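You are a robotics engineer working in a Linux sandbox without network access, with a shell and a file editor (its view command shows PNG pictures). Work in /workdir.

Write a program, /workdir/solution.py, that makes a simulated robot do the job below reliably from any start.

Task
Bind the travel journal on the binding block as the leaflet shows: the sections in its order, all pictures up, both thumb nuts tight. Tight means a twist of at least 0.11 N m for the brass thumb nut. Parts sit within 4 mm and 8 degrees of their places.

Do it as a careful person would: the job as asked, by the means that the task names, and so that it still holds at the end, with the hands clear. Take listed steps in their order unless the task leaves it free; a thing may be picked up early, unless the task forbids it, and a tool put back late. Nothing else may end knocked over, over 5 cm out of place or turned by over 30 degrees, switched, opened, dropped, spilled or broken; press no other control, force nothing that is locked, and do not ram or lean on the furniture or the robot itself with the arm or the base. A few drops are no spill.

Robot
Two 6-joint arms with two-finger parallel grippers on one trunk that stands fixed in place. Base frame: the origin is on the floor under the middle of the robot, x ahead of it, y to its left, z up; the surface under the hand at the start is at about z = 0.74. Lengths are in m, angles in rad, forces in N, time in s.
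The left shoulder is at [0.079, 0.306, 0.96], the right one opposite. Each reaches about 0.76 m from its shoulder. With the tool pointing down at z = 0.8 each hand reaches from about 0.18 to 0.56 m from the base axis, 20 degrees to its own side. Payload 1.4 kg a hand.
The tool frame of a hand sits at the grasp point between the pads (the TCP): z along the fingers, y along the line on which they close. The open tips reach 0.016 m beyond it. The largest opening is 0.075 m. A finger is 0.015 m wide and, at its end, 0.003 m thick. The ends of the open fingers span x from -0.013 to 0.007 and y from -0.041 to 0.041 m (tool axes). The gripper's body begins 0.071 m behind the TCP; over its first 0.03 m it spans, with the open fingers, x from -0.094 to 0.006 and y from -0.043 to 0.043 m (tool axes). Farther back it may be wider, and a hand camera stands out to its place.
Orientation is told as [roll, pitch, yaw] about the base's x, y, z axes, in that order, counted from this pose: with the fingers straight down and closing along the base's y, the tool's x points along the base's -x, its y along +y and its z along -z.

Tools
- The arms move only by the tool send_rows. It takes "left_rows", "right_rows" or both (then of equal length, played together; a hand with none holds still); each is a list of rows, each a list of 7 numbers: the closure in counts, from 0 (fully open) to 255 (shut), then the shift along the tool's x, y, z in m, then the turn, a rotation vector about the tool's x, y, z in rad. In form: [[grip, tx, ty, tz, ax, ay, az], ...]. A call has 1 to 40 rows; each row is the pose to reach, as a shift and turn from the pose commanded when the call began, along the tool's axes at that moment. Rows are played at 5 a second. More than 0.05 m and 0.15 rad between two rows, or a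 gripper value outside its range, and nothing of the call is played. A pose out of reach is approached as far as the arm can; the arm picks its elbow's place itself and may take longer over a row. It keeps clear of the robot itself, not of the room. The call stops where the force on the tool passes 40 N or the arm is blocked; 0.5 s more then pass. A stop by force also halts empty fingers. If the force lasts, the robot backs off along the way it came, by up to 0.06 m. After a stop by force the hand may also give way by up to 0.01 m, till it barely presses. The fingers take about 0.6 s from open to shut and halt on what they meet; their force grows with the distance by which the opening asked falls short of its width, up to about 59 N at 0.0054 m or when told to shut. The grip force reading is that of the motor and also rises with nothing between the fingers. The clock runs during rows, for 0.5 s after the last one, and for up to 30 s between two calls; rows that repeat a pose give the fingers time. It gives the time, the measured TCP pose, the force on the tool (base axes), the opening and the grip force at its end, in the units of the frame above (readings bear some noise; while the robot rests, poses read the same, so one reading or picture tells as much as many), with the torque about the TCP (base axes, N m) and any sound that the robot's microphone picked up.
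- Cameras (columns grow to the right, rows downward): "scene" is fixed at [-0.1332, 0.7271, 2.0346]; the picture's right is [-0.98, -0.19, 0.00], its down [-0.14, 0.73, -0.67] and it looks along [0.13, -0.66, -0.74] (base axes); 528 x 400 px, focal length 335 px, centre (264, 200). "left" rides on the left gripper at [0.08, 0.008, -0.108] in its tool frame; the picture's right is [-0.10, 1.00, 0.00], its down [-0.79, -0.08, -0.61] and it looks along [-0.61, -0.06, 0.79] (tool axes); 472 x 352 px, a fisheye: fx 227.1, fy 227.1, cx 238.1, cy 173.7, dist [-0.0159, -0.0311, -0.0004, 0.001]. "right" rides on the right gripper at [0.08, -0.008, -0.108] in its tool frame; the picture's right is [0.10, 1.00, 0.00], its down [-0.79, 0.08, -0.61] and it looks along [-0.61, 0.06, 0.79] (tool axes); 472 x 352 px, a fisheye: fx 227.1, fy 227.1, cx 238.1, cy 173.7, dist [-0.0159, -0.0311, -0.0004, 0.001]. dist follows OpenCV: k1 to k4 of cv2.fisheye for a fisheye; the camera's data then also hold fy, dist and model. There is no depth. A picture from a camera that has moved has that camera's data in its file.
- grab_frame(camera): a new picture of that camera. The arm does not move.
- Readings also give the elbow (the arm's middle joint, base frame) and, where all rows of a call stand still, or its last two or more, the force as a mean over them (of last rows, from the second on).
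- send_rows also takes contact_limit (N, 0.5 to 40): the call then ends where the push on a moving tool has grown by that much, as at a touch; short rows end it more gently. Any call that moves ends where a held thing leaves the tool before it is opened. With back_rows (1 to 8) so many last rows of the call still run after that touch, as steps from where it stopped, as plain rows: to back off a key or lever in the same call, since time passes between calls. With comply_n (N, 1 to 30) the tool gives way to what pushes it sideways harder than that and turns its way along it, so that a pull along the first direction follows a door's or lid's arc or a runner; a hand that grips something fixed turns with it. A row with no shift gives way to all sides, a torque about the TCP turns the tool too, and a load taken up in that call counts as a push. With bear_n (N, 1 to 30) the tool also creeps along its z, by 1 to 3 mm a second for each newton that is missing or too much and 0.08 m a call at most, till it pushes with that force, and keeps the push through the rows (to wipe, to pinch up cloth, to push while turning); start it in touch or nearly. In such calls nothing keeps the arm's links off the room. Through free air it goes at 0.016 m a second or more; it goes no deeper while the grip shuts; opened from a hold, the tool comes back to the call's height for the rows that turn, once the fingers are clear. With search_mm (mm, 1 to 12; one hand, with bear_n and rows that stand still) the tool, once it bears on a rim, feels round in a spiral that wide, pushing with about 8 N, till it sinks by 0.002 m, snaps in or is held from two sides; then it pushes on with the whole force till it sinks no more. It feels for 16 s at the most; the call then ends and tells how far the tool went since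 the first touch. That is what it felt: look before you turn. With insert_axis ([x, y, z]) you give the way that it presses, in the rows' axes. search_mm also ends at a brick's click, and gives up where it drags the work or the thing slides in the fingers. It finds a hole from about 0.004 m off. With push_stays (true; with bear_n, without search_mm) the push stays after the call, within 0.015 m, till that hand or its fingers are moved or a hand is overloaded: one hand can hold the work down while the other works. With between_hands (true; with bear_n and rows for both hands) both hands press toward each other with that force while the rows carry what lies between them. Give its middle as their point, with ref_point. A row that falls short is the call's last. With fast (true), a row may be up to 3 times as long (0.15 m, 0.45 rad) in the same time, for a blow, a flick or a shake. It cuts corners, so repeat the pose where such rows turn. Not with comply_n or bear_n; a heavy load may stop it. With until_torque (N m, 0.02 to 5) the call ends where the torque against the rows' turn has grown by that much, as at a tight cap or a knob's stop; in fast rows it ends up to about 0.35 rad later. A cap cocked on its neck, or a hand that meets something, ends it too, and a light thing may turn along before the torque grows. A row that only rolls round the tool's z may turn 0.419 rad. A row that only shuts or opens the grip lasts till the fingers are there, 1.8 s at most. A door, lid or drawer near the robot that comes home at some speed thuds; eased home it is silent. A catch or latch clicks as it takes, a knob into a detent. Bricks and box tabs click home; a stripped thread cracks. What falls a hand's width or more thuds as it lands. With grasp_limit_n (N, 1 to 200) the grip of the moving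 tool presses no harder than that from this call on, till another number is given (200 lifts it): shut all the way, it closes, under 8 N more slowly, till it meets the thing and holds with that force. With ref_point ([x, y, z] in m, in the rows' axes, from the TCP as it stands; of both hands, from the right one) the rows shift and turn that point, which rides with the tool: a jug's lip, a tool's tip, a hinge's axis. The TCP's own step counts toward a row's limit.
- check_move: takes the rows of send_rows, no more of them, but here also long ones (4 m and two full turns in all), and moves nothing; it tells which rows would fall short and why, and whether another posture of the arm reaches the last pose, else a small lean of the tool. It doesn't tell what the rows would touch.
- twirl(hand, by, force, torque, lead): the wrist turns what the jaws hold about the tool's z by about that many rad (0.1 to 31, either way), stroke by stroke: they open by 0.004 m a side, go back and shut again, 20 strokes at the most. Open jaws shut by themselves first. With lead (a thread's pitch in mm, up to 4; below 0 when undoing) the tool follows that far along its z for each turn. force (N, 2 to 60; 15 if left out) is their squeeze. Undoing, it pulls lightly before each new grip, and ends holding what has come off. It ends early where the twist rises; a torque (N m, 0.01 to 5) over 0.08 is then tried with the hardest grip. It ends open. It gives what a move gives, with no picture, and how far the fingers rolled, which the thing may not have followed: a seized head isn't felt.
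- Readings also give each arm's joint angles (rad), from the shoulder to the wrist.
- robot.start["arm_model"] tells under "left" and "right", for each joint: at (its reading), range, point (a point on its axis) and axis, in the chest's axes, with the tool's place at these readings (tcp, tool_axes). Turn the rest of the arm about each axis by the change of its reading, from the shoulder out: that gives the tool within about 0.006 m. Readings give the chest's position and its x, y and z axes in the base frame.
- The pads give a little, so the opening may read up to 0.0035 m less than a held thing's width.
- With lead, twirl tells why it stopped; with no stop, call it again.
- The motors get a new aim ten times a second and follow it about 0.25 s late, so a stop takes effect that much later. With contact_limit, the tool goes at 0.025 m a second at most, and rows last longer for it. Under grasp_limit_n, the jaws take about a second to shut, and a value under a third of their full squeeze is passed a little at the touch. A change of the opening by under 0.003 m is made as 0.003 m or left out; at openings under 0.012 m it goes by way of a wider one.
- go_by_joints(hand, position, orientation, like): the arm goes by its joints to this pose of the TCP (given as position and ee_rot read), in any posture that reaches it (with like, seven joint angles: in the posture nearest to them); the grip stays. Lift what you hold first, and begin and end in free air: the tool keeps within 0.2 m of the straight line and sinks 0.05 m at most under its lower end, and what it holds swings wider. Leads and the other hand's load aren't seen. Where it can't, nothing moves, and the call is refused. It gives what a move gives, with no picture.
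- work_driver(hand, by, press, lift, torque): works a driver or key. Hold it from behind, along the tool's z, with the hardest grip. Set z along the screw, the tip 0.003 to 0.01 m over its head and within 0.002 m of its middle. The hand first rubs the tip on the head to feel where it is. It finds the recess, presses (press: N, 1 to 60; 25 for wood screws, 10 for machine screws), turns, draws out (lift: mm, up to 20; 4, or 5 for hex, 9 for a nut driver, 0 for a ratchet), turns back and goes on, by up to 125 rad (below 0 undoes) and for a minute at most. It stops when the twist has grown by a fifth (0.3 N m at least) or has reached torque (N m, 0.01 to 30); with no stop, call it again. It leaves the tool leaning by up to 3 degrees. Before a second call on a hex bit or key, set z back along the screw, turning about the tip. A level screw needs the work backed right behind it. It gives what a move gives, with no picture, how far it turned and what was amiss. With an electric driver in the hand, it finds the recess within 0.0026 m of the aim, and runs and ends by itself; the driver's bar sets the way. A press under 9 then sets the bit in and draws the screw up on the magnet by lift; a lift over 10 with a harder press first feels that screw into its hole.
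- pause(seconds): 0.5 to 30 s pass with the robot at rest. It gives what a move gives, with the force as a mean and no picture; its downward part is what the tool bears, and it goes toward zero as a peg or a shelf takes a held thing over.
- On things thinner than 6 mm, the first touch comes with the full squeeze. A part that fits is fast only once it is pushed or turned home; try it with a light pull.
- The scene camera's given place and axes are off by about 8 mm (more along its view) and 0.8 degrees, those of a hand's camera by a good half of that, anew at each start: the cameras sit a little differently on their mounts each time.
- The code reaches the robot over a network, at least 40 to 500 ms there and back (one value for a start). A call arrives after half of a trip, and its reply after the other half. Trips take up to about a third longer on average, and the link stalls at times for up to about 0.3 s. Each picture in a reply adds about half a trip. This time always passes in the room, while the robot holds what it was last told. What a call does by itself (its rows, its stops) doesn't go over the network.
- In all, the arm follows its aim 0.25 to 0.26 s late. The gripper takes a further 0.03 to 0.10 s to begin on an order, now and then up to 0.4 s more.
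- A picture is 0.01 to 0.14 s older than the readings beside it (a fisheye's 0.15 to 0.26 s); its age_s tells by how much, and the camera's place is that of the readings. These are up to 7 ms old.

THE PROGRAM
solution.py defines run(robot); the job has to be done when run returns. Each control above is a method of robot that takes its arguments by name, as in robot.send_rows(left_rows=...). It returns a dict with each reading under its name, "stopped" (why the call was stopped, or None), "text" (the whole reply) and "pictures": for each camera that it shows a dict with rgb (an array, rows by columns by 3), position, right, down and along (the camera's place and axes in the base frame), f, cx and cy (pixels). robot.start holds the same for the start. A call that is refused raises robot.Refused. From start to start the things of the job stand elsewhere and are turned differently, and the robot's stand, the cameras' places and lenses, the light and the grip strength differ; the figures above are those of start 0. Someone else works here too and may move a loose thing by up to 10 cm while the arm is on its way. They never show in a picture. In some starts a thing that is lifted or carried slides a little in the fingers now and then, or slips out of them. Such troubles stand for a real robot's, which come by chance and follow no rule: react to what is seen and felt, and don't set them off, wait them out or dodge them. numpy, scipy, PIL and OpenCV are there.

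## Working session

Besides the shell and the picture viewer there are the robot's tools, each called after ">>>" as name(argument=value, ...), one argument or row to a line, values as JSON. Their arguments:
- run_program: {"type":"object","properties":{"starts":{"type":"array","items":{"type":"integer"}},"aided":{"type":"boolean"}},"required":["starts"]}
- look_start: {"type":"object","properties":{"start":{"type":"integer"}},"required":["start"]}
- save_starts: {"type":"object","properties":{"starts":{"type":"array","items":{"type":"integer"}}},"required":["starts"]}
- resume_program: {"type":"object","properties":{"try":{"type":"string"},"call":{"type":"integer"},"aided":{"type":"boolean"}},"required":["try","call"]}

Start 0 reads:
time: 0.0
left_position: [0.3016, 0.3928, 0.9598]
left_ee_rot: [0.004, 0.016, 0.012]
left_contact_force: [0.6, 0.1, 0.3]
left_ft_torque: [0.0, 0.02, 0.06]
left_opening: 0.0751
left_gripper_force: 0.1
left_joint angles: [-0.311, 0.124, 0.0, 1.777, 1.255, 1.58, -0.3]
left_elbow: [0.1099, 0.3161, 1.2221]
right_position: [0.3106, -0.2421, 0.9609]
right_ee_rot: [0.009, 0.002, 0.004]
right_contact_force: [-0.6, 0.0, 0.5]
right_ft_torque: [0.0, 0.01, -0.03]
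right_opening: 0.0751
right_gripper_force: 0.2
right_joint angles: [0.19, 0.112, 0.0, 1.784, 1.248, 1.562, 0.187]
right_elbow: [0.1081, -0.2911, 1.2218]
chest position: [0.0001, 0.0001, 0.9599]
chest axes: [[1.0, 0.0, 0.0], [0.0, 1.0, 0.0], [0.0, 0.0, 1.0]]
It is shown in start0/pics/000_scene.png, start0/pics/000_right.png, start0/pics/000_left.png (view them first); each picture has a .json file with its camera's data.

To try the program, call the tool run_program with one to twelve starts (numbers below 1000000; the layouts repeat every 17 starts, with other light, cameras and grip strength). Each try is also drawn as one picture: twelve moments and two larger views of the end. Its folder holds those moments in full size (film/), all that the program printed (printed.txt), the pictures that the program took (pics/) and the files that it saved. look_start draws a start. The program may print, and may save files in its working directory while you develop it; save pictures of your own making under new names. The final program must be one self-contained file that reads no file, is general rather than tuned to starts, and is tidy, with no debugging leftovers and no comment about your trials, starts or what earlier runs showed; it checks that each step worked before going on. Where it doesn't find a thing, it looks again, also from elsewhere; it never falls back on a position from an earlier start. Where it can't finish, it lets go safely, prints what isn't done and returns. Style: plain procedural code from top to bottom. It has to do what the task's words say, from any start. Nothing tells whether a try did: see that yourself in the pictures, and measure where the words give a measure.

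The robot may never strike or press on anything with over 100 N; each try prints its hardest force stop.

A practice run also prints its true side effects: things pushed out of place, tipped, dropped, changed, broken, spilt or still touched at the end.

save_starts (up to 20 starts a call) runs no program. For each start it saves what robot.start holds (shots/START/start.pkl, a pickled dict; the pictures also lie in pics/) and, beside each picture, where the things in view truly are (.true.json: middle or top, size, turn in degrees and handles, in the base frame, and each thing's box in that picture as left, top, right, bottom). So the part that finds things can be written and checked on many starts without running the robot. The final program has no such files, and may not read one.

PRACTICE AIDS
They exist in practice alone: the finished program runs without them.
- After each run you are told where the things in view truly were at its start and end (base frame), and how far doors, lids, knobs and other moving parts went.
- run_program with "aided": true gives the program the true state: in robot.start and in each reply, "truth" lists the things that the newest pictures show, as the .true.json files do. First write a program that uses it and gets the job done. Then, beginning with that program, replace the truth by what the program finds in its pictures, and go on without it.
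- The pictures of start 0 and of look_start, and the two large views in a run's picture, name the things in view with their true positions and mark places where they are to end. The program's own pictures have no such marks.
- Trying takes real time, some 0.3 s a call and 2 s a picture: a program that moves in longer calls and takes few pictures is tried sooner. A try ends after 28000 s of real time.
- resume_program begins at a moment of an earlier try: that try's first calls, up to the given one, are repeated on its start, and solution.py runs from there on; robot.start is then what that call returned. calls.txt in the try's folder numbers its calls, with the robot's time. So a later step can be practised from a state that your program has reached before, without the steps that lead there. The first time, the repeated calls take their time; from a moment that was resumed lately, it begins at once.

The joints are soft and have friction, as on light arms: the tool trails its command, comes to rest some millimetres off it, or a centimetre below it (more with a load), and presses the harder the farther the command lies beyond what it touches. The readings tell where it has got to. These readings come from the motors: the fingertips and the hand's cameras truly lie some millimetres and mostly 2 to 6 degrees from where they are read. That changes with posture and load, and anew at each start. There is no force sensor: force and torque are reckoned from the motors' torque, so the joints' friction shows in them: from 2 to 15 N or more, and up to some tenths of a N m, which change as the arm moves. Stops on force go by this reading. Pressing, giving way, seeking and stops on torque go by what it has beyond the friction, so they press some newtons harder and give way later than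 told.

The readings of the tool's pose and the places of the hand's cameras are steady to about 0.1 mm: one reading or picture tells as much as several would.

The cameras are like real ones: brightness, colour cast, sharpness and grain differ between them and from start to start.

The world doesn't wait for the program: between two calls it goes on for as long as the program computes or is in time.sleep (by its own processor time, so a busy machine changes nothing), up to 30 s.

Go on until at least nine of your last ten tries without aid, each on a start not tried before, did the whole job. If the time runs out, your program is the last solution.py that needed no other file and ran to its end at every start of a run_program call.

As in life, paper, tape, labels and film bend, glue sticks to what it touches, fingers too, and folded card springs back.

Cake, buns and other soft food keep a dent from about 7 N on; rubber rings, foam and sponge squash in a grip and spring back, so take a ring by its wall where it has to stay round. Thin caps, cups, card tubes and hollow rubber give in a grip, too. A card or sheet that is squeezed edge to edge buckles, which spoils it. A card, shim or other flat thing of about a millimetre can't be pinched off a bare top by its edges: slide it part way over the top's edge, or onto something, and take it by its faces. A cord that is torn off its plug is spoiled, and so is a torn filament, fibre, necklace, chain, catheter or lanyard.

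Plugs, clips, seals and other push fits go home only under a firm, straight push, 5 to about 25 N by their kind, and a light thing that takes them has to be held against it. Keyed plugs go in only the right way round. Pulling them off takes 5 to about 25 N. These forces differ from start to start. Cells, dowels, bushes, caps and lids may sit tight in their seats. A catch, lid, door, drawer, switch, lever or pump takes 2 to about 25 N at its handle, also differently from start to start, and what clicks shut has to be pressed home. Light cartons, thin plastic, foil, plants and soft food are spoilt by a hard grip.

```bash
cd /workdir; ls -laR . | head -50; cat start0/pics/*.json; nproc; free -g; python3 -c "import cv2, scipy, numpy; print(cv2.__version__, scipy.__version__, numpy.__version__)"
```

```text
.:
total 16
drwxr-xr-x  4 agent agent 4096 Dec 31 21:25 .
drwxr-xr-x 22 root  root  4096 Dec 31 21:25 ..
drwxr-xr-x  2 agent agent 4096 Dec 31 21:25 pics
drwxr-xr-x  3 agent agent 4096 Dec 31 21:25 start0

./pics:
total 8
drwxr-xr-x 2 agent agent 4096 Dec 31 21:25 .
drwxr-xr-x 4 agent agent 4096 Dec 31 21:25 ..

./start0:
total 12
drwxr-xr-x 3 agent agent 4096 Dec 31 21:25 .
drwxr-xr-x 4 agent agent 4096 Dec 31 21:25 ..
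drwxr-xr-x 2 agent agent 4096 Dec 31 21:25 pics

./start0/pics:
total 856
drwxr-xr-x 2 agent agent   4096 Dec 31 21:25 .
drwxr-xr-x 3 agent agent   4096 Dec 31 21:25 ..
-rw-r--r-- 1 agent agent    272 Jan  1  1970 000_left.json
-rw-r--r-- 1 agent agent 233413 Jan  1  1970 000_left.png
-rw-r--r-- 1 agent agent    273 Jan  1  1970 000_right.json
-rw-r--r-- 1 agent agent 232819 Jan  1  1970 000_right.png
-rw-r--r-- 1 agent agent    199 Jan  1  1970 000_scene.json
-rw-r--r-- 1 agent agent 388148 Jan  1  1970 000_scene.png
{"position": [0.224, 0.399, 1.0685], "right": [0.0872, 0.9962, 0.0027], "down": [0.7981, -0.0714, 0.5982], "along": [0.5962, -0.05, -0.8013], "f": 227.1, "cx": 238.1, "cy": 173.7, "fy": 227.1, "dist": [-0.0159, -0.0311, -0.0004, 0.001], "model": "fisheye", "age_s": 0.201}{"position": [0.23, -0.2511, 1.0692], "right": [-0.1006, 0.9949, 0.0099], "down": [0.7887, 0.0738, 0.6103], "along": [0.6065, 0.0693, -0.792], "f": 227.1, "cx": 238.1, "cy": 173.7, "fy": 227.1, "dist": [-0.0159, -0.0311, -0.0004, 0.001], "model": "fisheye", "age_s": 0.208}{"position": [-0.1332, 0.7271, 2.0346], "right": [-0.9818, -0.1901, 0.0], "down": [-0.1406, 0.7262, -0.673], "along": [0.1279, -0.6607, -0.7397], "f": 334.7, "cx": 264.0, "cy": 200.0, "age_s": 0.029}2
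               total        used        free      shared  buff/cache   available
Mem:               3           0           3           0           0           3
Swap:              0           0           0
4.12.0 1.16.1 2.3.5
```

View /workdir/start0/pics/000_scene.png

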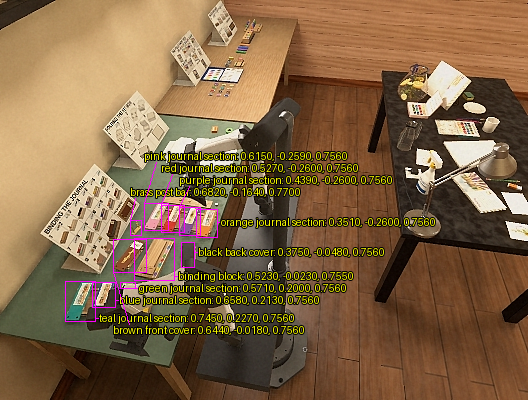

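View /workdir/start0/pics/000_right.png

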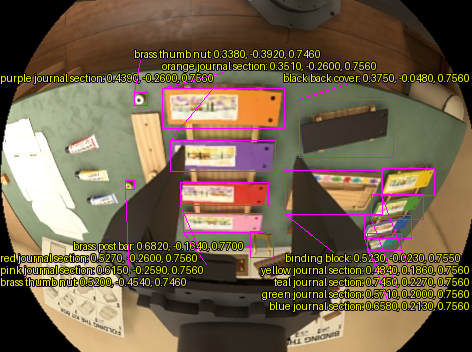

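View /workdir/start0/pics/000_left.png

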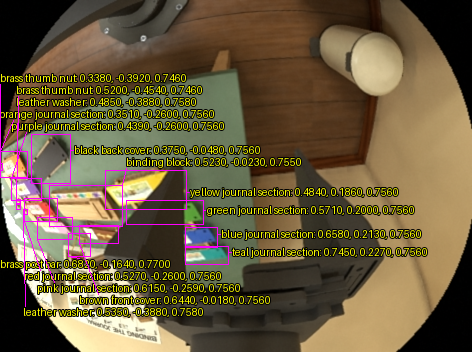

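>>> save_starts(
  starts=[0,1,2,3,4,5,6,7,8,9,10,11,12,13,14,15,16],
)

```text
shots/0: start.pkl, pics/000_scene.true.json, pics/000_right.true.json, pics/000_left.true.json
shots/1: start.pkl, pics/000_scene.true.json, pics/000_right.true.json, pics/000_left.true.json
shots/2: start.pkl, pics/000_scene.true.json, pics/000_right.true.json, pics/000_left.true.json
shots/3: start.pkl, pics/000_scene.true.json, pics/000_right.true.json, pics/000_left.true.json
shots/4: start.pkl, pics/000_scene.true.json, pics/000_right.true.json, pics/000_left.true.json
shots/5: start.pkl, pics/000_scene.true.json, pics/000_right.true.json, pics/000_left.true.json
shots/6: start.pkl, pics/000_scene.true.json, pics/000_right.true.json, pics/000_left.true.json
shots/7: start.pkl, pics/000_scene.true.json, pics/000_right.true.json, pics/000_left.true.json
shots/8: start.pkl, pics/000_scene.true.json, pics/000_right.true.json, pics/000_left.true.json
shots/9: start.pkl, pics/000_scene.true.json, pics/000_right.true.json, pics/000_left.true.json
shots/10: start.pkl, pics/000_scene.true.json, pics/000_right.true.json, pics/000_left.true.json
shots/11: start.pkl, pics/000_scene.true.json, pics/000_right.true.json, pics/000_left.true.json
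shots/12: start.pkl, pics/000_scene.true.json, pics/000_right.true.json, pics/000_left.true.json
shots/13: start.pkl, pics/000_scene.true.json, pics/000_right.true.json, pics/000_left.true.json
shots/14: start.pkl, pics/000_scene.true.json, pics/000_right.true.json, pics/000_left.true.json
shots/15: start.pkl, pics/000_scene.true.json, pics/000_right.true.json, pics/000_left.true.json
shots/16: start.pkl, pics/000_scene.true.json, pics/000_right.true.json, pics/000_left.true.json
```

```bash
cd /workdir; ls -R . | head -60
```

```text
.:
pics
shots
start0

./pics:

./shots:
0
1
10
11
12
13
14
15
16
2
3
4
5
6
7
8
9

./shots/0:
pics
start.pkl

./shots/0/pics:
000_left.json
000_left.png
000_left.true.json
000_right.json
000_right.png
000_right.true.json
000_scene.json
000_scene.png
000_scene.true.json

./shots/1:
pics
start.pkl

./shots/1/pics:
000_left.json
000_left.png
000_left.true.json
000_right.json
000_right.png
000_right.true.json
000_scene.json
000_scene.png
000_scene.true.json

./shots/10:
pics
start.pkl
```

```bash
cd /workdir; cat shots/0/pics/000_right.true.json; echo; cat shots/0/pics/000_scene.true.json; echo; python3 -c "
import pickle
d=pickle.load(open('shots/0/start.pkl','rb'))
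for k,v in d.items():
    if k=='pictures':
        for c,p in v.items(): print(c,{a:(b if a!='rgb' else b.shape) for a,b in p.items()})
    else: print(k,':',v)
"
```

```text
{"time_s": 0.0, "things": [{"name": "binding block", "centre": [0.523, -0.023, 0.755], "size": [0.204, 0.1, 0.03], "yaw": -92.0, "tilt": 0, "foot_top_z": [0.74, 0.77], "box": [285, 170, 382, 214]}, {"name": "brass post bar", "centre": [0.682, -0.164, 0.77], "size": [0.018, 0.054, 0.059], "yaw": 166.0, "tilt": 0, "foot_top_z": [0.74, 0.799], "box": [250, 231, 273, 257]}, {"name": "black back cover", "centre": [0.375, -0.048, 0.756], "size": [0.17, 0.056, 0.004], "yaw": -72.0, "tilt": 0, "foot_top_z": [0.754, 0.757], "box": [299, 99, 393, 157]}, {"name": "purple journal section", "centre": [0.439, -0.26, 0.756], "size": [0.17, 0.056, 0.004], "yaw": -90.0, "tilt": 0, "foot_top_z": [0.754, 0.758], "box": [170, 140, 275, 171]}, {"name": "yellow journal section", "centre": [0.484, 0.186, 0.756], "size": [0.17, 0.056, 0.004], "yaw": -81.0, "tilt": 0, "foot_top_z": [0.754, 0.758], "box": [381, 168, 434, 195]}, {"name": "teal journal section", "centre": [0.745, 0.227, 0.756], "size": [0.17, 0.056, 0.004], "yaw": -81.0, "tilt": 0, "foot_top_z": [0.754, 0.758], "box": [367, 233, 401, 250]}, {"name": "red journal section", "centre": [0.527, -0.26, 0.756], "size": [0.17, 0.056, 0.004], "yaw": -90.0, "tilt": 0, "foot_top_z": [0.754, 0.758], "box": [180, 182, 268, 205]}, {"name": "green journal section", "centre": [0.571, 0.2, 0.756], "size": [0.17, 0.056, 0.004], "yaw": -81.0, "tilt": 0, "foot_top_z": [0.754, 0.758], "box": [371, 194, 423, 219]}, {"name": "pink journal section", "centre": [0.615, -0.259, 0.756], "size": [0.17, 0.056, 0.004], "yaw": -90.0, "tilt": 0, "foot_top_z": [0.754, 0.758], "box": [183, 213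, 263, 232]}, {"name": "blue journal section", "centre": [0.658, 0.213, 0.756], "size": [0.17, 0.056, 0.004], "yaw": -81.0, "tilt": 0, "foot_top_z": [0.754, 0.758], "box": [364, 215, 411, 238]}, {"name": "orange journal section", "centre": [0.351, -0.26, 0.756], "size": [0.17, 0.056, 0.004], "yaw": -90.0, "tilt": 0, "foot_top_z": [0.754, 0.758], "box": [162, 88, 284, 128]}, {"name": "brown front cover", "centre": [0.644, -0.018, 0.756], "size": [0.17, 0.056, 0.004], "yaw": -100.0, "tilt": 0, "foot_top_z": [0.754, 0.757]}, {"name": "leather washer", "centre": [0.485, -0.388, 0.758], "size": [0.018, 0.018, 0.005], "yaw": 90.0, "tilt": 0, "foot_top_z": [0.756, 0.761]}, {"name": "leather washer", "centre": [0.535, -0.388, 0.758], "size": [0.018, 0.018, 0.005], "yaw": 90.0, "tilt": 0, "foot_top_z": [0.756, 0.761]}, {"name": "brass thumb nut", "centre": [0.52, -0.454, 0.746], "size": [0.016, 0.015, 0.013], "yaw": -93.0, "tilt": 0, "foot_top_z": [0.74, 0.753], "box": [125, 180, 134, 189]}, {"name": "brass thumb nut", "centre": [0.338, -0.392, 0.746], "size": [0.016, 0.015, 0.013], "yaw": -54.0, "tilt": 0, "foot_top_z": [0.74, 0.753], "box": [134, 92, 147, 105]}]}
{"time_s": 0.0, "things": [{"name": "binding block", "centre": [0.523, -0.023, 0.755], "size": [0.204, 0.1, 0.03], "yaw": -92.0, "tilt": 0, "foot_top_z": [0.74, 0.77], "box": [134, 238, 174, 280]}, {"name": "brass post bar", "centre": [0.682, -0.164, 0.77], "size": [0.018, 0.054, 0.059], "yaw": 166.0, "tilt": 0, "foot_top_z": [0.74, 0.799], "box": [130, 220, 141, 235]}, {"name": "black back cover", "centre": [0.375, -0.048, 0.756], "size": [0.17, 0.056, 0.004], "yaw": -72.0, "tilt": 0, "foot_top_z": [0.754, 0.757], "box": [181, 242, 194, 267]}, {"name": "purple journal section", "centre": [0.439, -0.26, 0.756], "size":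 [0.17, 0.056, 0.004], "yaw": -90.0, "tilt": 0, "foot_top_z": [0.754, 0.758], "box": [179, 207, 200, 235]}, {"name": "yellow journal section", "centre": [0.484, 0.186, 0.756], "size": [0.17, 0.056, 0.004], "yaw": -81.0, "tilt": 0, "foot_top_z": [0.754, 0.758]}, {"name": "teal journal section", "centre": [0.745, 0.227, 0.756], "size": [0.17, 0.056, 0.004], "yaw": -81.0, "tilt": 0, "foot_top_z": [0.754, 0.758], "box": [65, 281, 95, 321]}, {"name": "red journal section", "centre": [0.527, -0.26, 0.756], "size": [0.17, 0.056, 0.004], "yaw": -90.0, "tilt": 0, "foot_top_z": [0.754, 0.758], "box": [161, 205, 184, 232]}, {"name": "green journal section", "centre": [0.571, 0.2, 0.756], "size": [0.17, 0.056, 0.004], "yaw": -81.0, "tilt": 0, "foot_top_z": [0.754, 0.758], "box": [120, 282, 135, 288]}, {"name": "pink journal section", "centre": [0.615, -0.259, 0.756], "size": [0.17, 0.056, 0.004], "yaw": -90.0, "tilt": 0, "foot_top_z": [0.754, 0.758], "box": [144, 203, 168, 230]}, {"name": "blue journal section", "centre": [0.658, 0.213, 0.756], "size": [0.17, 0.056, 0.004], "yaw": -81.0, "tilt": 0, "foot_top_z": [0.754, 0.758], "box": [92, 282, 115, 307]}, {"name": "orange journal section", "centre": [0.351, -0.26, 0.756], "size": [0.17, 0.056, 0.004], "yaw": -90.0, "tilt": 0, "foot_top_z": [0.754, 0.758], "box": [196, 209, 217, 237]}, {"name": "brown front cover", "centre": [0.644, -0.018, 0.756], "size": [0.17, 0.056, 0.004], "yaw": -100.0, "tilt": 0, "foot_top_z": [0.754, 0.757], "box": [113, 239, 146, 272]}, {"name": "leather washer", "centre": [0.485, -0.388, 0.758], "size": [0.018, 0.018, 0.005], "yaw": 90.0, "tilt": 0, "foot_top_z": [0.756, 0.761]}, {"name": "leather washer", "centre": [0.535, -0.388, 0.758], "size": [0.018, 0.018, 0.005], "yaw": 90.0, "tilt": 0, "foot_top_z":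 [0.756, 0.761]}, {"name": "brass thumb nut", "centre": [0.52, -0.454, 0.746], "size": [0.016, 0.015, 0.013], "yaw": -93.0, "tilt": 0, "foot_top_z": [0.74, 0.753]}, {"name": "brass thumb nut", "centre": [0.338, -0.392, 0.746], "size": [0.016, 0.015, 0.013], "yaw": -54.0, "tilt": 0, "foot_top_z": [0.74, 0.753]}]}
stopped : None
text : time: 0.0
left_position: [0.3016, 0.3928, 0.9598]
left_ee_rot: [0.004, 0.016, 0.012]
left_contact_force: [0.6, 0.1, 0.3]
left_ft_torque: [0.0, 0.02, 0.06]
left_opening: 0.0751
left_gripper_force: 0.1
left_joint angles: [-0.311, 0.124, 0.0, 1.777, 1.255, 1.58, -0.3]
left_elbow: [0.1099, 0.3161, 1.2221]
right_position: [0.3106, -0.2421, 0.9609]
right_ee_rot: [0.009, 0.002, 0.004]
right_contact_force: [-0.6, 0.0, 0.5]
right_ft_torque: [0.0, 0.01, -0.03]
right_opening: 0.0751
right_gripper_force: 0.2
right_joint angles: [0.19, 0.112, 0.0, 1.784, 1.248, 1.562, 0.187]
right_elbow: [0.1081, -0.2911, 1.2218]
chest position: [0.0001, 0.0001, 0.9599]
chest axes: [[1.0, 0.0, 0.0], [0.0, 1.0, 0.0], [0.0, 0.0, 1.0]]
time : 0.0
left_position : [0.3016, 0.3928, 0.9598]
left_ee_rot : [0.004, 0.016, 0.012]
left_contact_force : [0.6, 0.1, 0.3]
left_ft_torque : [0.0, 0.02, 0.06]
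left_opening : 0.0751
left_gripper_force : 0.1
left_joint angles : [-0.311, 0.124, 0.0, 1.777, 1.255, 1.58, -0.3]
left_elbow : [0.1099, 0.3161, 1.2221]
right_position : [0.3106, -0.2421, 0.9609]
right_ee_rot : [0.009, 0.002, 0.004]
right_contact_force : [-0.6, 0.0, 0.5]
right_ft_torque : [0.0, 0.01, -0.03]
right_opening : 0.0751
right_gripper_force : 0.2
right_joint angles : [0.19, 0.112, 0.0, 1.784, 1.248, 1.562, 0.187]
right_elbow : [0.1081, -0.2911, 1.2218]
chest position : [0.0001, 0.0001, 0.9599]
chest axes : [[1.0, 0.0, 0.0], [0.0, 1.0, 0.0], [0.0, 0.0, 1.0]]
scene {'position': array([-0.1332,  0.7271,  2.0346]), 'right': array([-0.9818, -0.1901,  0.    ]), 'down': array([-0.1406,  0.7262, -0.673 ]), 'along': array([ 0.1279, -0.6607, -0.7397]), 'f': 334.7, 'cx': 264.0, 'cy': 200.0, 'age_s': 0.029, 'rgb': (400, 528, 3)}
right {'position': array([ 0.23  , -0.2511,  1.0692]), 'right': array([-0.1006,  0.9949,  0.0099]), 'down': array([0.7887, 0.0738, 0.6103]), 'along': array([ 0.6065,  0.0693, -0.792 ]), 'f': 227.1, 'cx': 238.1, 'cy': 173.7, 'fy': 227.1, 'dist': array([-0.0159, -0.0311, -0.0004,  0.001 ]), 'model': 'fisheye', 'age_s': 0.208, 'rgb': (352, 472, 3)}
left {'position': array([0.224 , 0.399 , 1.0685]), 'right': array([0.0872, 0.9962, 0.0027]), 'down': array([ 0.7981, -0.0714,  0.5982]), 'along': array([ 0.5962, -0.05  , -0.8013]), 'f': 227.1, 'cx': 238.1, 'cy': 173.7, 'fy': 227.1, 'dist': array([-0.0159, -0.0311, -0.0004,  0.001 ]), 'model': 'fisheye', 'age_s': 0.201, 'rgb': (352, 472, 3)}
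arm_model : {'left': {'at': [-0.31102, 0.12462, 0.0, 1.77622, 1.25524, 1.579, -0.2995], 'range': [[-2.58309, 3.01942], [-1.53589, 2.05949], [0.0, 0.0], [0.03491, 3.05433], [-1.53589, 1.53589], [0.03491, 3.10669], [-2.05949, 2.05949]], 'point': [[0.06, 0.3, -0.0409], [0.079, 0.3061, 0.0], [0.079, 0.3061, 0.0], [0.1103, 0.3161, 0.262], [0.3495, 0.393, 0.2393], [0.386, 0.4048, 0.1647], [0.3479, 0.3928, 0.13]], 'axis': [[0.0, 0.0, -1.0], [-0.306, 0.952, 0.0], [0.0, 0.0, 0.0], [-0.306, 0.952, 0.0], [-0.306, 0.952, 0.0], [0.9519, 0.306, -0.0146], [0.0164, -0.0034, 0.9999]], 'slides': [False, False, False, False, False, False, False], 'tcp': [0.3017, 0.3928, -0.0003], 'tool_axes': [[-0.9998, -0.0114, 0.0164], [-0.0114, 0.9999, 0.0036], [-0.0164, 0.0034, -0.9999]]}, 'right': {'at': [0.19007, 0.111, 0.0, 1.78425, 1.24721, 1.5619, 0.18588], 'range': [[-2.58309, 3.01942], [-1.53589, 2.05949], [0.0, 0.0], [0.03491, 3.05433], [-1.53589, 1.53589], [0.03491, 3.10669], [-2.05949, 2.05949]], 'point': [[0.06, -0.3, -0.0409], [0.0796, -0.2962, 0.0], [0.0796, -0.2962, 0.0], [0.1083, -0.2907, 0.2624], [0.3552, -0.2432, 0.2412], [0.3939, -0.2358, 0.1671], [0.355, -0.2429, 0.1319]], 'axis': [[0.0, 0.0, 1.0], [-0.1889, 0.982, 0.0], [0.0, 0.0, 0.0], [-0.1889, 0.982, 0.0], [-0.1889, 0.982, 0.0], [-0.982, -0.1889, 0.0008], [-0.0025, 0.0087, -1.0]], 'slides': [False, False, False, False, False, False, False], 'tcp': [0.3107, -0.242, 0.001], 'tool_axes': [[-1.0, -0.0042, 0.0024], [-0.0041, 1.0, 0.0087], [-0.0025, 0.0087, -1.0]]}}
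```

```bash
cd /workdir; mkdir -p v; python3 -c "
import cv2
for c in ['scene','right','left']:
    im=cv2.imread(f'shots/0/pics/000_{c}.png')
    if c=='scene': im=cv2.resize(im[130:380,0:300],None,fx=4,fy=4,interpolation=cv2.INTER_CUBIC)
    else: im=cv2.resize(im,None,fx=3,fy=3,interpolation=cv2.INTER_CUBIC)
    cv2.imwrite(f'v/s0_{c}.png',im)
"
```

```text
(no output)
```

View /workdir/v/s0_scene.png

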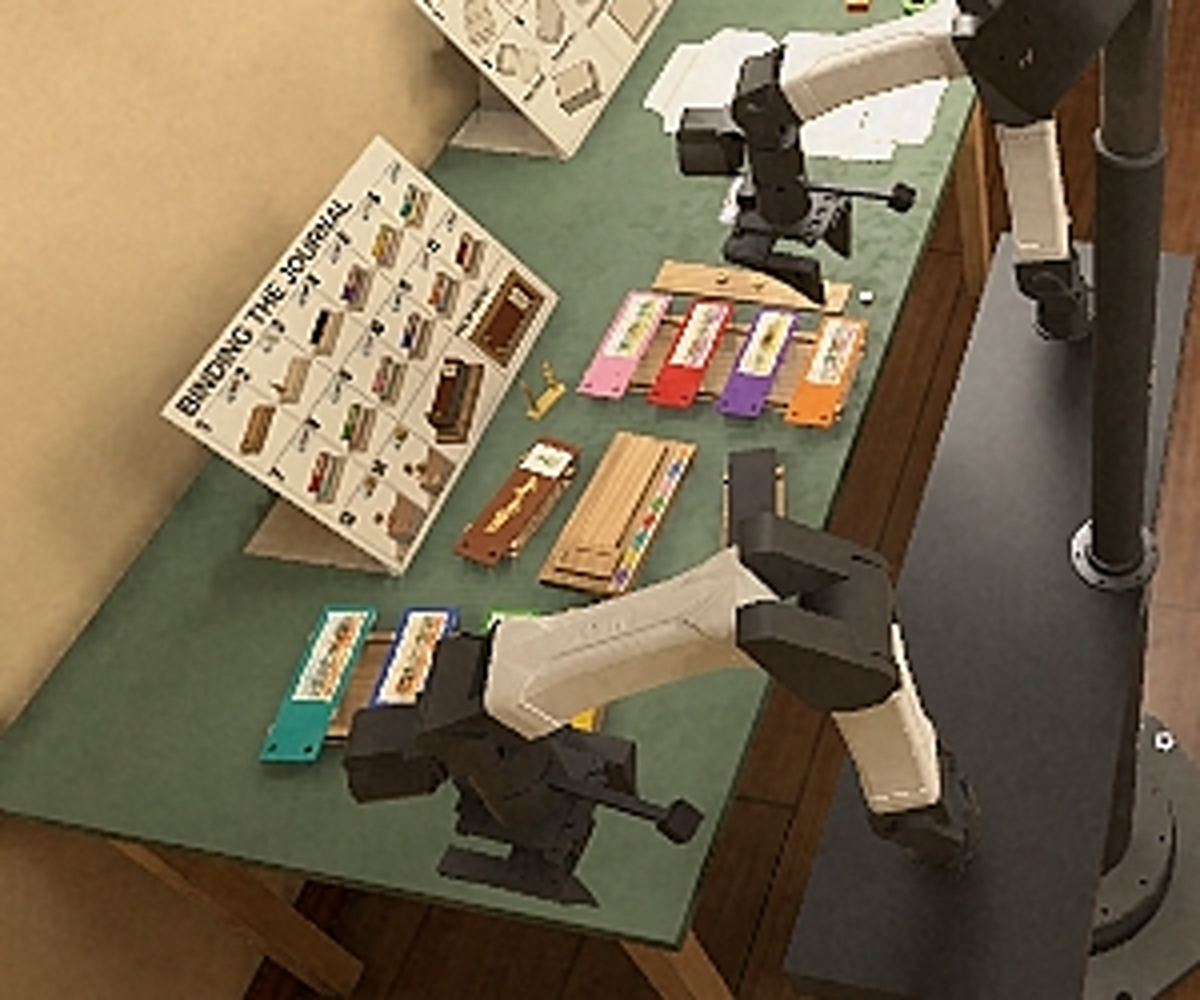

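View /workdir/v/s0_right.png

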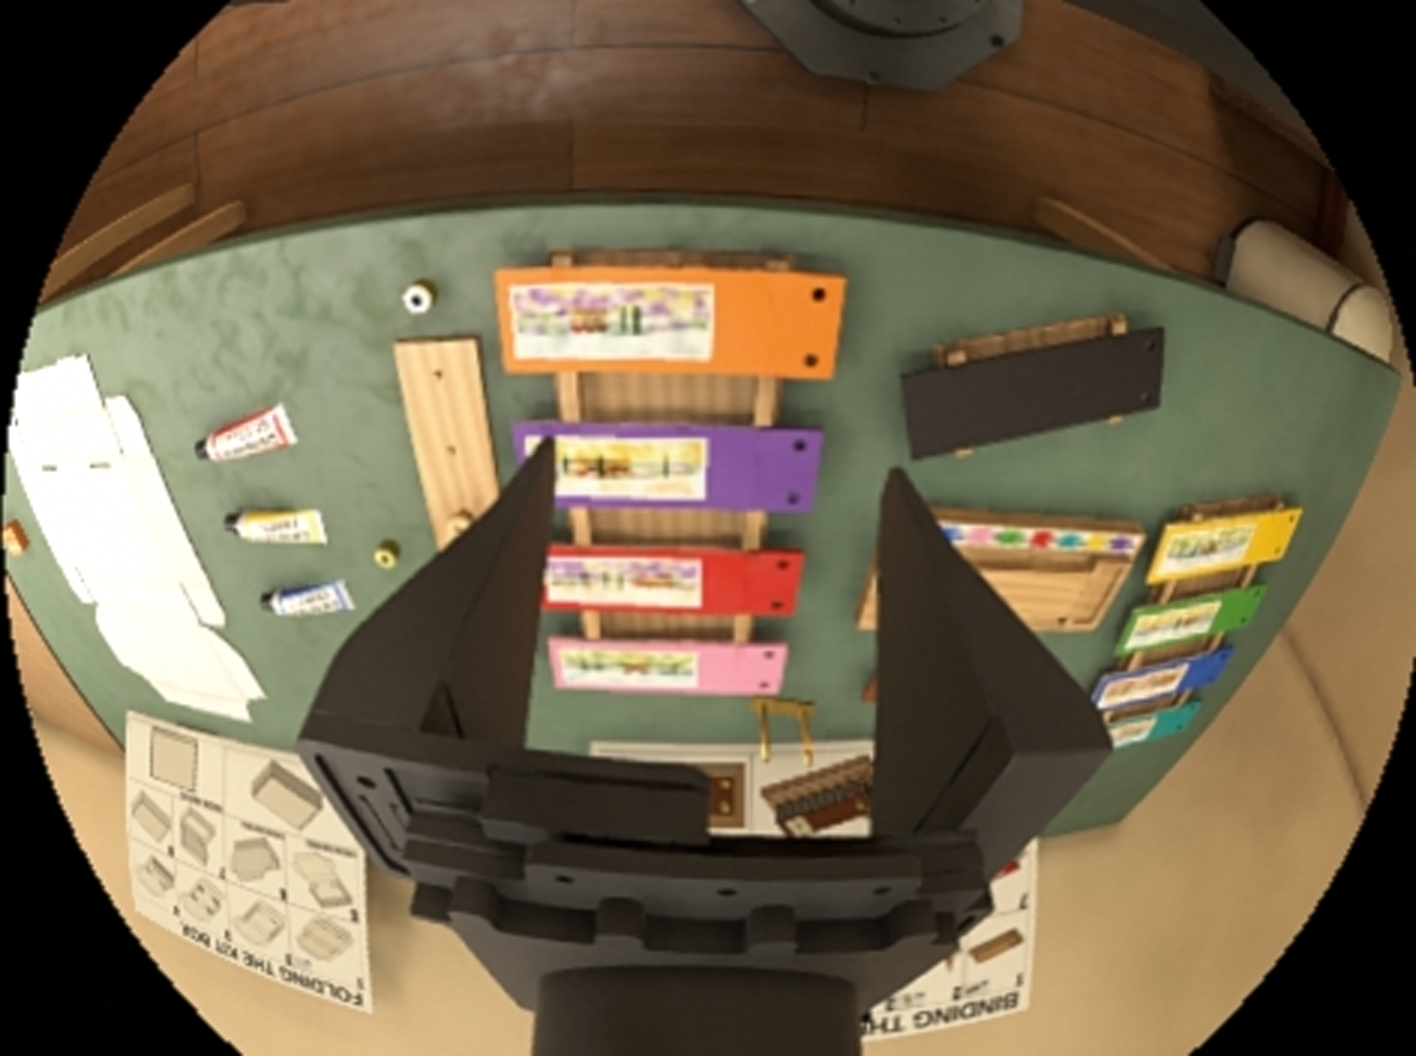

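```bash
cd /workdir; cat > truth.py <<'E'
import json,glob
def things(s):
    out=[]
    for c in ['scene','right','left']:
        try: d=json.load(open(f'shots/{s}/pics/000_{c}.true.json'))
        except: continue
        for t in d['things']:
            if not any(o['name']==t['name'] and o['centre']==t['centre'] for o in out): out.append(t)
    return out
if __name__=='__main__':
    import pickle
    for s in range(17):
        d=pickle.load(open(f'shots/{s}/start.pkl','rb'))
        print('==',s,d['left_position'],d['right_position'],d['chest position'],d['pictures']['scene']['position'], d['pictures']['scene']['f'], d['pictures']['left']['f'], d['pictures']['right']['f'])
        for t in sorted(things(s),key=lambda t:t['name'][::-1]): print('   ',t['name'],t['centre'],t['yaw'],t['tilt'], t['size'] if 'journal' not in t['name'] else '')
E
python3 truth.py | head -120
```

```text
== 0 [0.3016, 0.3928, 0.9598] [0.3106, -0.2421, 0.9609] [0.0001, 0.0001, 0.9599] [-0.1332  0.7271  2.0346] 334.7 227.1 227.1
    binding block [0.523, -0.023, 0.755] -92.0 0 [0.204, 0.1, 0.03]
    red journal section [0.527, -0.26, 0.756] -90.0 0 
    orange journal section [0.351, -0.26, 0.756] -90.0 0 
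    purple journal section [0.439, -0.26, 0.756] -90.0 0 
    blue journal section [0.658, 0.213, 0.756] -81.0 0 
    pink journal section [0.615, -0.259, 0.756] -90.0 0 
    teal journal section [0.745, 0.227, 0.756] -81.0 0 
    green journal section [0.571, 0.2, 0.756] -81.0 0 
    yellow journal section [0.484, 0.186, 0.756] -81.0 0 
    brass post bar [0.682, -0.164, 0.77] 166.0 0 [0.018, 0.054, 0.059]
    leather washer [0.485, -0.388, 0.758] 90.0 0 [0.018, 0.018, 0.005]
    leather washer [0.535, -0.388, 0.758] 90.0 0 [0.018, 0.018, 0.005]
    black back cover [0.375, -0.048, 0.756] -72.0 0 [0.17, 0.056, 0.004]
    brown front cover [0.644, -0.018, 0.756] -100.0 0 [0.17, 0.056, 0.004]
    brass thumb nut [0.52, -0.454, 0.746] -93.0 0 [0.016, 0.015, 0.013]
    brass thumb nut [0.338, -0.392, 0.746] -54.0 0 [0.016, 0.015, 0.013]
== 1 [0.2712, 0.0229, 0.9639] [0.2994, -0.2564, 0.9609] [0.0, 0.0, 0.9602] [-0.6607  0.85    2.3081] 359.8 227.1 227.1
    binding block [0.421, 0.021, 0.755] -90.0 0 [0.204, 0.1, 0.03]
    red journal section [0.476, -0.189, 0.756] -87.0 0 
    orange journal section [0.301, -0.199, 0.756] -87.0 0 
    purple journal section [0.388, -0.194, 0.756] -87.0 0 
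    blue journal section [0.47, 0.251, 0.756] -83.0 0 
    pink journal section [0.564, -0.185, 0.756] -87.0 0 
    teal journal section [0.557, 0.263, 0.756] -83.0 0 
    green journal section [0.383, 0.24, 0.756] -83.0 0 
    yellow journal section [0.295, 0.229, 0.756] -83.0 0 
    brass post bar [0.353, -0.402, 0.77] 85.0 0 [0.018, 0.054, 0.059]
    leather washer [0.394, -0.33, 0.758] 90.0 0 [0.018, 0.018, 0.005]
    leather washer [0.444, -0.33, 0.758] 90.0 0 [0.018, 0.018, 0.005]
    black back cover [0.272, 0.005, 0.756] -85.0 0 [0.17, 0.056, 0.004]
    brown front cover [0.563, 0.039, 0.756] -85.0 0 [0.17, 0.056, 0.004]
    brass thumb nut [0.516, -0.371, 0.748] -1.0 90 [0.016, 0.015, 0.013]
    brass thumb nut [0.429, -0.415, 0.746] -68.0 0 [0.016, 0.015, 0.013]
== 2 [0.2948, 0.4097, 0.9619] [0.3173, -0.234, 0.9975] [0.0, -0.0, 0.96] [-0.8485 -1.9181  1.7542] 318.9 227.1 227.1
    binding block [0.507, 0.015, 0.755] -97.0 0 [0.204, 0.1, 0.03]
    red journal section [0.549, -0.195, 0.756] -90.0 0 
    orange journal section [0.373, -0.195, 0.756] -90.0 0 
    purple journal section [0.461, -0.195, 0.756] -90.0 0 
    blue journal section [0.562, 0.26, 0.756] -107.0 0 
    pink journal section [0.637, -0.195, 0.756] -90.0 0 
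    teal journal section [0.646, 0.234, 0.756] -107.0 0 
    green journal section [0.478, 0.286, 0.756] -107.0 0 
    yellow journal section [0.394, 0.313, 0.756] -107.0 0 
    brass post bar [0.347, -0.328, 0.77] -156.0 0 [0.018, 0.054, 0.059]
    leather washer [0.518, -0.328, 0.758] 91.0 0 [0.018, 0.018, 0.005]
    leather washer [0.568, -0.328, 0.758] 91.0 0 [0.018, 0.018, 0.005]
    black back cover [0.361, 0.006, 0.756] -77.0 0 [0.17, 0.056, 0.004]
    brown front cover [0.634, 0.033, 0.756] -78.0 0 [0.17, 0.056, 0.004]
    brass thumb nut [0.708, -0.383, 0.746] -103.0 0 [0.016, 0.015, 0.013]
    brass thumb nut [0.402, -0.423, 0.746] 36.0 0 [0.016, 0.015, 0.013]
== 3 [0.3127, 0.1137, 0.9823] [0.3136, -0.2383, 0.9611] [-0.0001, -0.0, 0.9601] [-0.1165  0.4962  2.3368] 330.6 227.1 227.1
    binding block [0.46, 0.064, 0.755] -99.0 0 [0.204, 0.1, 0.03]
    red journal section [0.472, -0.151, 0.756] -89.0 0 
    orange journal section [0.296, -0.154, 0.756] -89.0 0 
    purple journal section [0.384, -0.153, 0.756] -89.0 0 
    blue journal section [0.506, 0.342, 0.756] -102.0 0 
    pink journal section [0.56, -0.149, 0.756] -89.0 0 
    teal journal section [0.592, 0.324, 0.756] -102.0 0 
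    green journal section [0.42, 0.36, 0.756] -102.0 0 
    yellow journal section [0.334, 0.378, 0.756] -102.0 0 
    brass post bar [0.309, -0.304, 0.77] -116.0 0 [0.018, 0.054, 0.059]
    leather washer [0.474, -0.288, 0.758] 90.0 0 [0.018, 0.018, 0.005]
    leather washer [0.524, -0.288, 0.758] 90.0 0 [0.018, 0.018, 0.005]
    black back cover [0.305, 0.105, 0.756] -93.0 0 [0.17, 0.056, 0.004]
    brown front cover [0.602, 0.058, 0.756] -104.0 0 [0.17, 0.056, 0.004]
    brass thumb nut [0.589, -0.264, 0.754] 152.0 0 [0.016, 0.015, 0.013]
    brass thumb nut [0.572, -0.385, 0.746] 157.0 0 [0.016, 0.015, 0.013]
== 4 [0.276, 0.1863, 1.0217] [0.2805, -0.4302, 0.9573] [0.0, -0.0002, 0.96] [0.0253 1.055  2.3286] 413.0 227.1 227.1
    red paint tube [0.375, -0.348, 0.75] -82.0 0 [0.087, 0.029, 0.019]
    binding block [0.451, 0.174, 0.755] -86.0 0 [0.204, 0.1, 0.03]
    red journal section [0.495, -0.034, 0.756] -88.0 0 
    orange journal section [0.319, -0.041, 0.756] -88.0 0 
    purple journal section [0.407, -0.038, 0.756] -88.0 0 
    blue journal section [0.525, 0.397, 0.756] -102.0 0 
    pink journal section [0.582, -0.031, 0.756] -88.0 0 
    teal journal section [0.611, 0.379, 0.756] -102.0 0 
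    green journal section [0.439, 0.415, 0.756] -102.0 0 
    yellow journal section [0.353, 0.434, 0.756] -102.0 0 
    brass post bar [0.719, -0.143, 0.746] 43.0 97 [0.018, 0.054, 0.059]Traceback (most recent call last):
  File "/workdir/truth.py", line 15, in <module>
    for t in sorted(things(s),key=lambda t:t['name'][::-1]): print('   ',t['name'],t['centre'],t['yaw'],t['tilt'], t['size'] if 'journal' not in t['name'] else '')
                                                                                               ~^^^^^^^
KeyError: 'yaw'
```

```bash
cd /workdir; python3 -c "
import cv2,numpy as np
ims=[cv2.imread(f'shots/{s}/pics/000_scene.png') for s in range(1,17)]
for k in range(2):
    sub=ims[k*8:k*8+8]+[np.zeros_like(ims[0])]
    sub=[cv2.resize(i,(528,400)) for i in sub]
    cv2.imwrite(f'v/scenes{k}.png',np.vstack([np.hstack(sub[r*3:r*3+3]) for r in range(3)]))
"
```

```text
(no output)
```

```bash
cd /workdir; cat > truth.py <<'E'
import json,glob
def things(s):
    out=[]
    for c in ['scene','right','left']:
        try: d=json.load(open(f'shots/{s}/pics/000_{c}.true.json'))
        except: continue
        for t in d['things']:
            if not any(o['name']==t['name'] and o.get('centre')==t.get('centre') for o in out): out.append(t)
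    return out
if __name__=='__main__':
    import pickle
    for s in range(17):
        d=pickle.load(open(f'shots/{s}/start.pkl','rb'))
        print('==',s,d['left_position'],d['right_position'],d['pictures']['scene']['position'])
        T=things(s)
        def f(t): return f"{t['name'].replace(' journal section','').replace('brass ','').replace('leather ','')}{t.get('centre')}y{t.get('yaw')}"+(f"T{t.get('tilt')}" if t.get('tilt') else '')
        print('  ',' '.join(f(t) for t in sorted(T,key=lambda t:t['name'][::-1]) if t['name'].split()[0] not in ('red','purple','blue','green') and 'yaw' in t))
        print('  ',[t for t in T if 'yaw' not in t])
E
python3 truth.py | tail -n +13
```

```text
== 4 [0.276, 0.1863, 1.0217] [0.2805, -0.4302, 0.9573] [0.0253 1.055  2.3286]
   binding block[0.451, 0.174, 0.755]y-86.0 orange[0.319, -0.041, 0.756]y-88.0 pink[0.582, -0.031, 0.756]y-88.0 teal[0.611, 0.379, 0.756]y-102.0 yellow[0.353, 0.434, 0.756]y-102.0 post bar[0.719, -0.143, 0.746]y43.0T97 black back cover[0.318, 0.199, 0.756]y-102.0 brown front cover[0.617, 0.183, 0.756]y-77.0 thumb nut[0.284, -0.19, 0.746]y90.0 thumb nut[0.257, 0.005, 0.746]y159.0
   [{'name': 'white card box left front ear', 'centre': [0.364, -0.481, 0.741], 'handles': [[0.342, -0.49, 0.741]], 'moves': 'turns', 'axis': [0.0, 1.0, 0.0], 'pivot': [0.393, -0.48, 0.741], 'now': -0.0, 'shut_open': [90.0, 0.0], 'box': [206, 171, 218, 176]}]
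== 5 [0.3043, 0.3873, 0.959] [0.3255, -0.3107, 0.961] [-0.0836 -2.3049  2.1048]
   binding block[0.366, 0.013, 0.755]y-89.0 orange[0.209, -0.192, 0.756]y-92.0 pink[0.472, -0.202, 0.756]y-92.0 teal[0.478, 0.278, 0.756]y-88.0 yellow[0.214, 0.269, 0.756]y-88.0 post bar[0.519, -0.366, 0.77]y-75.0 washer[0.287, -0.354, 0.758]y94.0 washer[0.337, -0.35, 0.758]y94.0 black back cover[0.25, 0.062, 0.756]y-103.0 brown front cover[0.5, -0.011, 0.756]y-100.0 thumb nut[0.233, -0.068, 0.746]y-12.0 thumb nut[0.471, -0.46, 0.746]y52.0
   []
== 6 [0.3156, 0.1018, 0.9623] [0.3521, -0.1766, 0.9614] [-0.3234 -1.9569  1.8954]
   binding block[0.408, 0.07, 0.755]y-91.0 orange[0.298, -0.151, 0.756]y-89.0 pink[0.562, -0.146, 0.756]y-89.0 teal[0.542, 0.281, 0.756]y-90.0 yellow[0.278, 0.28, 0.756]y-90.0 post bar[0.561, -0.361, 0.77]y125.0 washer[0.385, -0.288, 0.758]y90.0 washer[0.435, -0.288, 0.758]y90.0 black back cover[0.257, 0.059, 0.756]y-86.0 brown front cover[0.566, 0.052, 0.756]y-73.0 thumb nut[0.26, -0.354, 0.746]y176.0 thumb nut[0.323, -0.002, 0.746]y9.0
   []
== 7 [0.2891, 0.4143, 0.9583] [0.3465, -0.231, 0.9612] [-0.7115 -2.5596  2.2952]
   binding block[0.512, 0.017, 0.755]y-96.0 orange[0.353, -0.186, 0.756]y-94.0 pink[0.616, -0.206, 0.756]y-94.0 teal[0.631, 0.269, 0.756]y-83.0 yellow[0.369, 0.236, 0.756]y-83.0 post bar[0.618, -0.409, 0.77]y21.0 washer[0.485, -0.338, 0.758]y90.0 washer[0.535, -0.338, 0.758]y90.0 black back cover[0.387, 0.039, 0.756]y-91.0 brown front cover[0.664, -0.009, 0.756]y-100.0 thumb nut[0.48, -0.412, 0.746]y-169.0 thumb nut[0.325, -0.305, 0.746]y-111.0
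   []
== 8 [0.2759, 0.4376, 1.0044] [0.3313, -0.2141, 0.9877] [-0.3329 -1.9762  1.8133]
   fittings board[0.496, -0.282, 0.749]y-90.0 binding block[0.498, 0.091, 0.755]y-84.0 orange[0.374, -0.124, 0.756]y-95.0 pink[0.637, -0.148, 0.756]y-95.0 teal[0.646, 0.307, 0.756]y-99.0 yellow[0.385, 0.349, 0.756]y-99.0 post bar[0.492, -0.361, 0.77]y105.0 washer[0.486, -0.282, 0.758]y90.0 washer[0.536, -0.282, 0.758]y90.0 black back cover[0.369, 0.078, 0.756]y-81.0 brown front cover[0.615, 0.057, 0.756]y-84.0 drying rest[0.506, -0.136, 0.747]y-95.0
   []
== 9 [0.3355, 0.2077, 0.9611] [0.304, -0.1368, 0.9612] [0.0776 0.5493 2.3015]
   binding block[0.486, 0.167, 0.755]y-89.0 orange[0.33, -0.034, 0.756]y-93.0 pink[0.593, -0.049, 0.756]y-93.0 teal[0.6, 0.381, 0.756]y-94.0 yellow[0.337, 0.397, 0.756]y-94.0 post bar[0.557, -0.255, 0.77]y-159.0 washer[0.435, -0.188, 0.758]y90.0 washer[0.485, -0.188, 0.758]y90.0 black back cover[0.366, 0.168, 0.756]y-96.0 brown front cover[0.604, 0.167, 0.756]y-87.0 thumb nut[0.274, -0.147, 0.746]y-106.0 thumb nut[0.338, -0.2, 0.754]y6.0
   []
== 10 [0.3167, 0.1048, 0.9617] [0.2584, -0.4667, 0.9579] [-0.0521  0.6005  2.2185]
   binding block[0.504, 0.095, 0.755]y-101.0 orange[0.363, -0.161, 0.756]y-87.0 pink[0.627, -0.146, 0.756]y-87.0 teal[0.638, 0.349, 0.756]y-83.0 yellow[0.376, 0.315, 0.756]y-83.0 post bar[0.674, -0.276, 0.77]y-81.0 washer[0.485, -0.288, 0.758]y90.0 washer[0.535, -0.288, 0.758]y90.0 black back cover[0.37, 0.039, 0.756]y-81.0 brown front cover[0.659, 0.123, 0.756]y-79.0 drying rest[0.37, 0.039, 0.747]y-81.0
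   []
== 11 [0.2646, 0.063, 1.0003] [0.2977, -0.1494, 0.9898] [-0.5465  0.8324  1.9663]
   binding block[0.355, 0.092, 0.755]y98.0 orange[0.223, -0.13, 0.756]y-95.0 pink[0.486, -0.153, 0.756]y-95.0 teal[0.485, 0.345, 0.756]y-82.0 yellow[0.224, 0.306, 0.756]y-82.0 post bar[0.554, -0.325, 0.778]y134.0 washer[0.425, -0.316, 0.758]y97.0 washer[0.475, -0.31, 0.758]y97.0 black back cover[0.221, 0.074, 0.756]y-101.0 brown front cover[0.482, 0.086, 0.756]y-78.0 drying rest[0.355, -0.141, 0.747]y-95.0 thumb nut[0.285, -0.249, 0.746]y-85.0
   []
== 12 [0.2999, 0.1485, 0.9625] [0.348, -0.1844, 0.9613] [-0.2699  0.6518  2.1662]
   binding block[0.46, 0.123, 0.755]y-89.0 orange[0.325, -0.084, 0.756]y-94.0 pink[0.588, -0.104, 0.756]y-94.0 teal[0.588, 0.387, 0.756]y-85.0 yellow[0.325, 0.363, 0.756]y-85.0 post bar[0.275, -0.22, 0.77]y-153.0 washer[0.435, -0.236, 0.758]y90.0 washer[0.485, -0.237, 0.758]y90.0 black back cover[0.334, 0.161, 0.756]y-68.0 brown front cover[0.574, 0.163, 0.756]y-101.0 thumb nut[0.519, -0.298, 0.746]y-159.0 thumb nut[0.664, -0.327, 0.746]y-149.0
   []
== 13 [0.3107, 0.1288, 0.9609] [0.3389, -0.2018, 0.9614] [0.0041 0.5708 2.2353]
   binding block[0.518, 0.096, 0.755]y-96.0 orange[0.377, -0.129, 0.756]y-90.0 pink[0.641, -0.13, 0.756]y-90.0 teal[0.638, 0.302, 0.756]y-99.0 yellow[0.377, 0.343, 0.756]y-99.0 post bar[0.576, -0.342, 0.77]y-108.0 washer[0.438, -0.274, 0.758]y93.0 washer[0.488, -0.271, 0.758]y93.0 black back cover[0.375, 0.103, 0.756]y-108.0 brown front cover[0.676, 0.111, 0.756]y-86.0 drying rest[0.375, 0.103, 0.747]y-108.0 thumb nut[0.378, -0.368, 0.746]y34.0
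   []
== 14 [0.2689, 0.0413, 0.9629] [0.3502, -0.2729, 0.9611] [-0.0657  0.4603  2.2533]
   binding block[0.407, 0.027, 0.755]y-74.0 orange[0.273, -0.195, 0.756]y-90.0 pink[0.537, -0.195, 0.756]y-90.0 teal[0.53, 0.318, 0.756]y-80.0 yellow[0.27, 0.273, 0.756]y-80.0 post bar[0.385, -0.405, 0.77]y15.0 washer[0.382, -0.322, 0.758]y91.0 washer[0.432, -0.322, 0.758]y91.0 black back cover[0.279, 0.053, 0.756]y-89.0 brown front cover[0.55, 0.023, 0.756]y-90.0 thumb nut[0.491, -0.404, 0.746]y81.0 thumb nut[0.21, -0.135, 0.746]y-151.0
   []
== 15 [0.2898, 0.4137, 0.9598] [0.353, -0.2823, 0.9613] [-0.112   0.5085  2.288 ]
   binding block[0.518, 0.042, 0.755]y-99.0 orange[0.372, -0.209, 0.756]y-84.0 pink[0.634, -0.182, 0.756]y-84.0 teal[0.627, 0.272, 0.756]y-84.0 yellow[0.364, 0.246, 0.756]y-84.0 post bar[0.594, -0.406, 0.77]y-69.0 washer[0.485, -0.338, 0.758]y90.0 washer[0.535, -0.338, 0.758]y90.0 black back cover[0.363, 0.032, 0.756]y-103.0 brown front cover[0.655, 0.013, 0.756]y-94.0 thumb nut[0.34, -0.087, 0.746]y32.0 thumb nut[0.427, -0.395, 0.746]y144.0
   []
== 16 [0.3384, 0.2568, 1.0136] [0.2926, -0.4179, 1.0177] [-0.2547  0.6195  2.2658]
   binding block[0.407, 0.175, 0.755]y-101.0 orange[0.272, -0.037, 0.756]y-94.0 pink[0.535, -0.057, 0.756]y-94.0 teal[0.554, 0.417, 0.756]y-99.0 yellow[0.293, 0.458, 0.756]y-99.0 post bar[0.617, -0.264, 0.77]y134.0 washer[0.385, -0.188, 0.758]y90.0 washer[0.435, -0.188, 0.758]y90.0 black back cover[0.257, 0.216, 0.756]y-90.0 brown front cover[0.548, 0.215, 0.756]y-96.0 thumb nut[0.258, -0.226, 0.746]y-117.0 thumb nut[0.217, 0.076, 0.746]y-103.0
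   []
```

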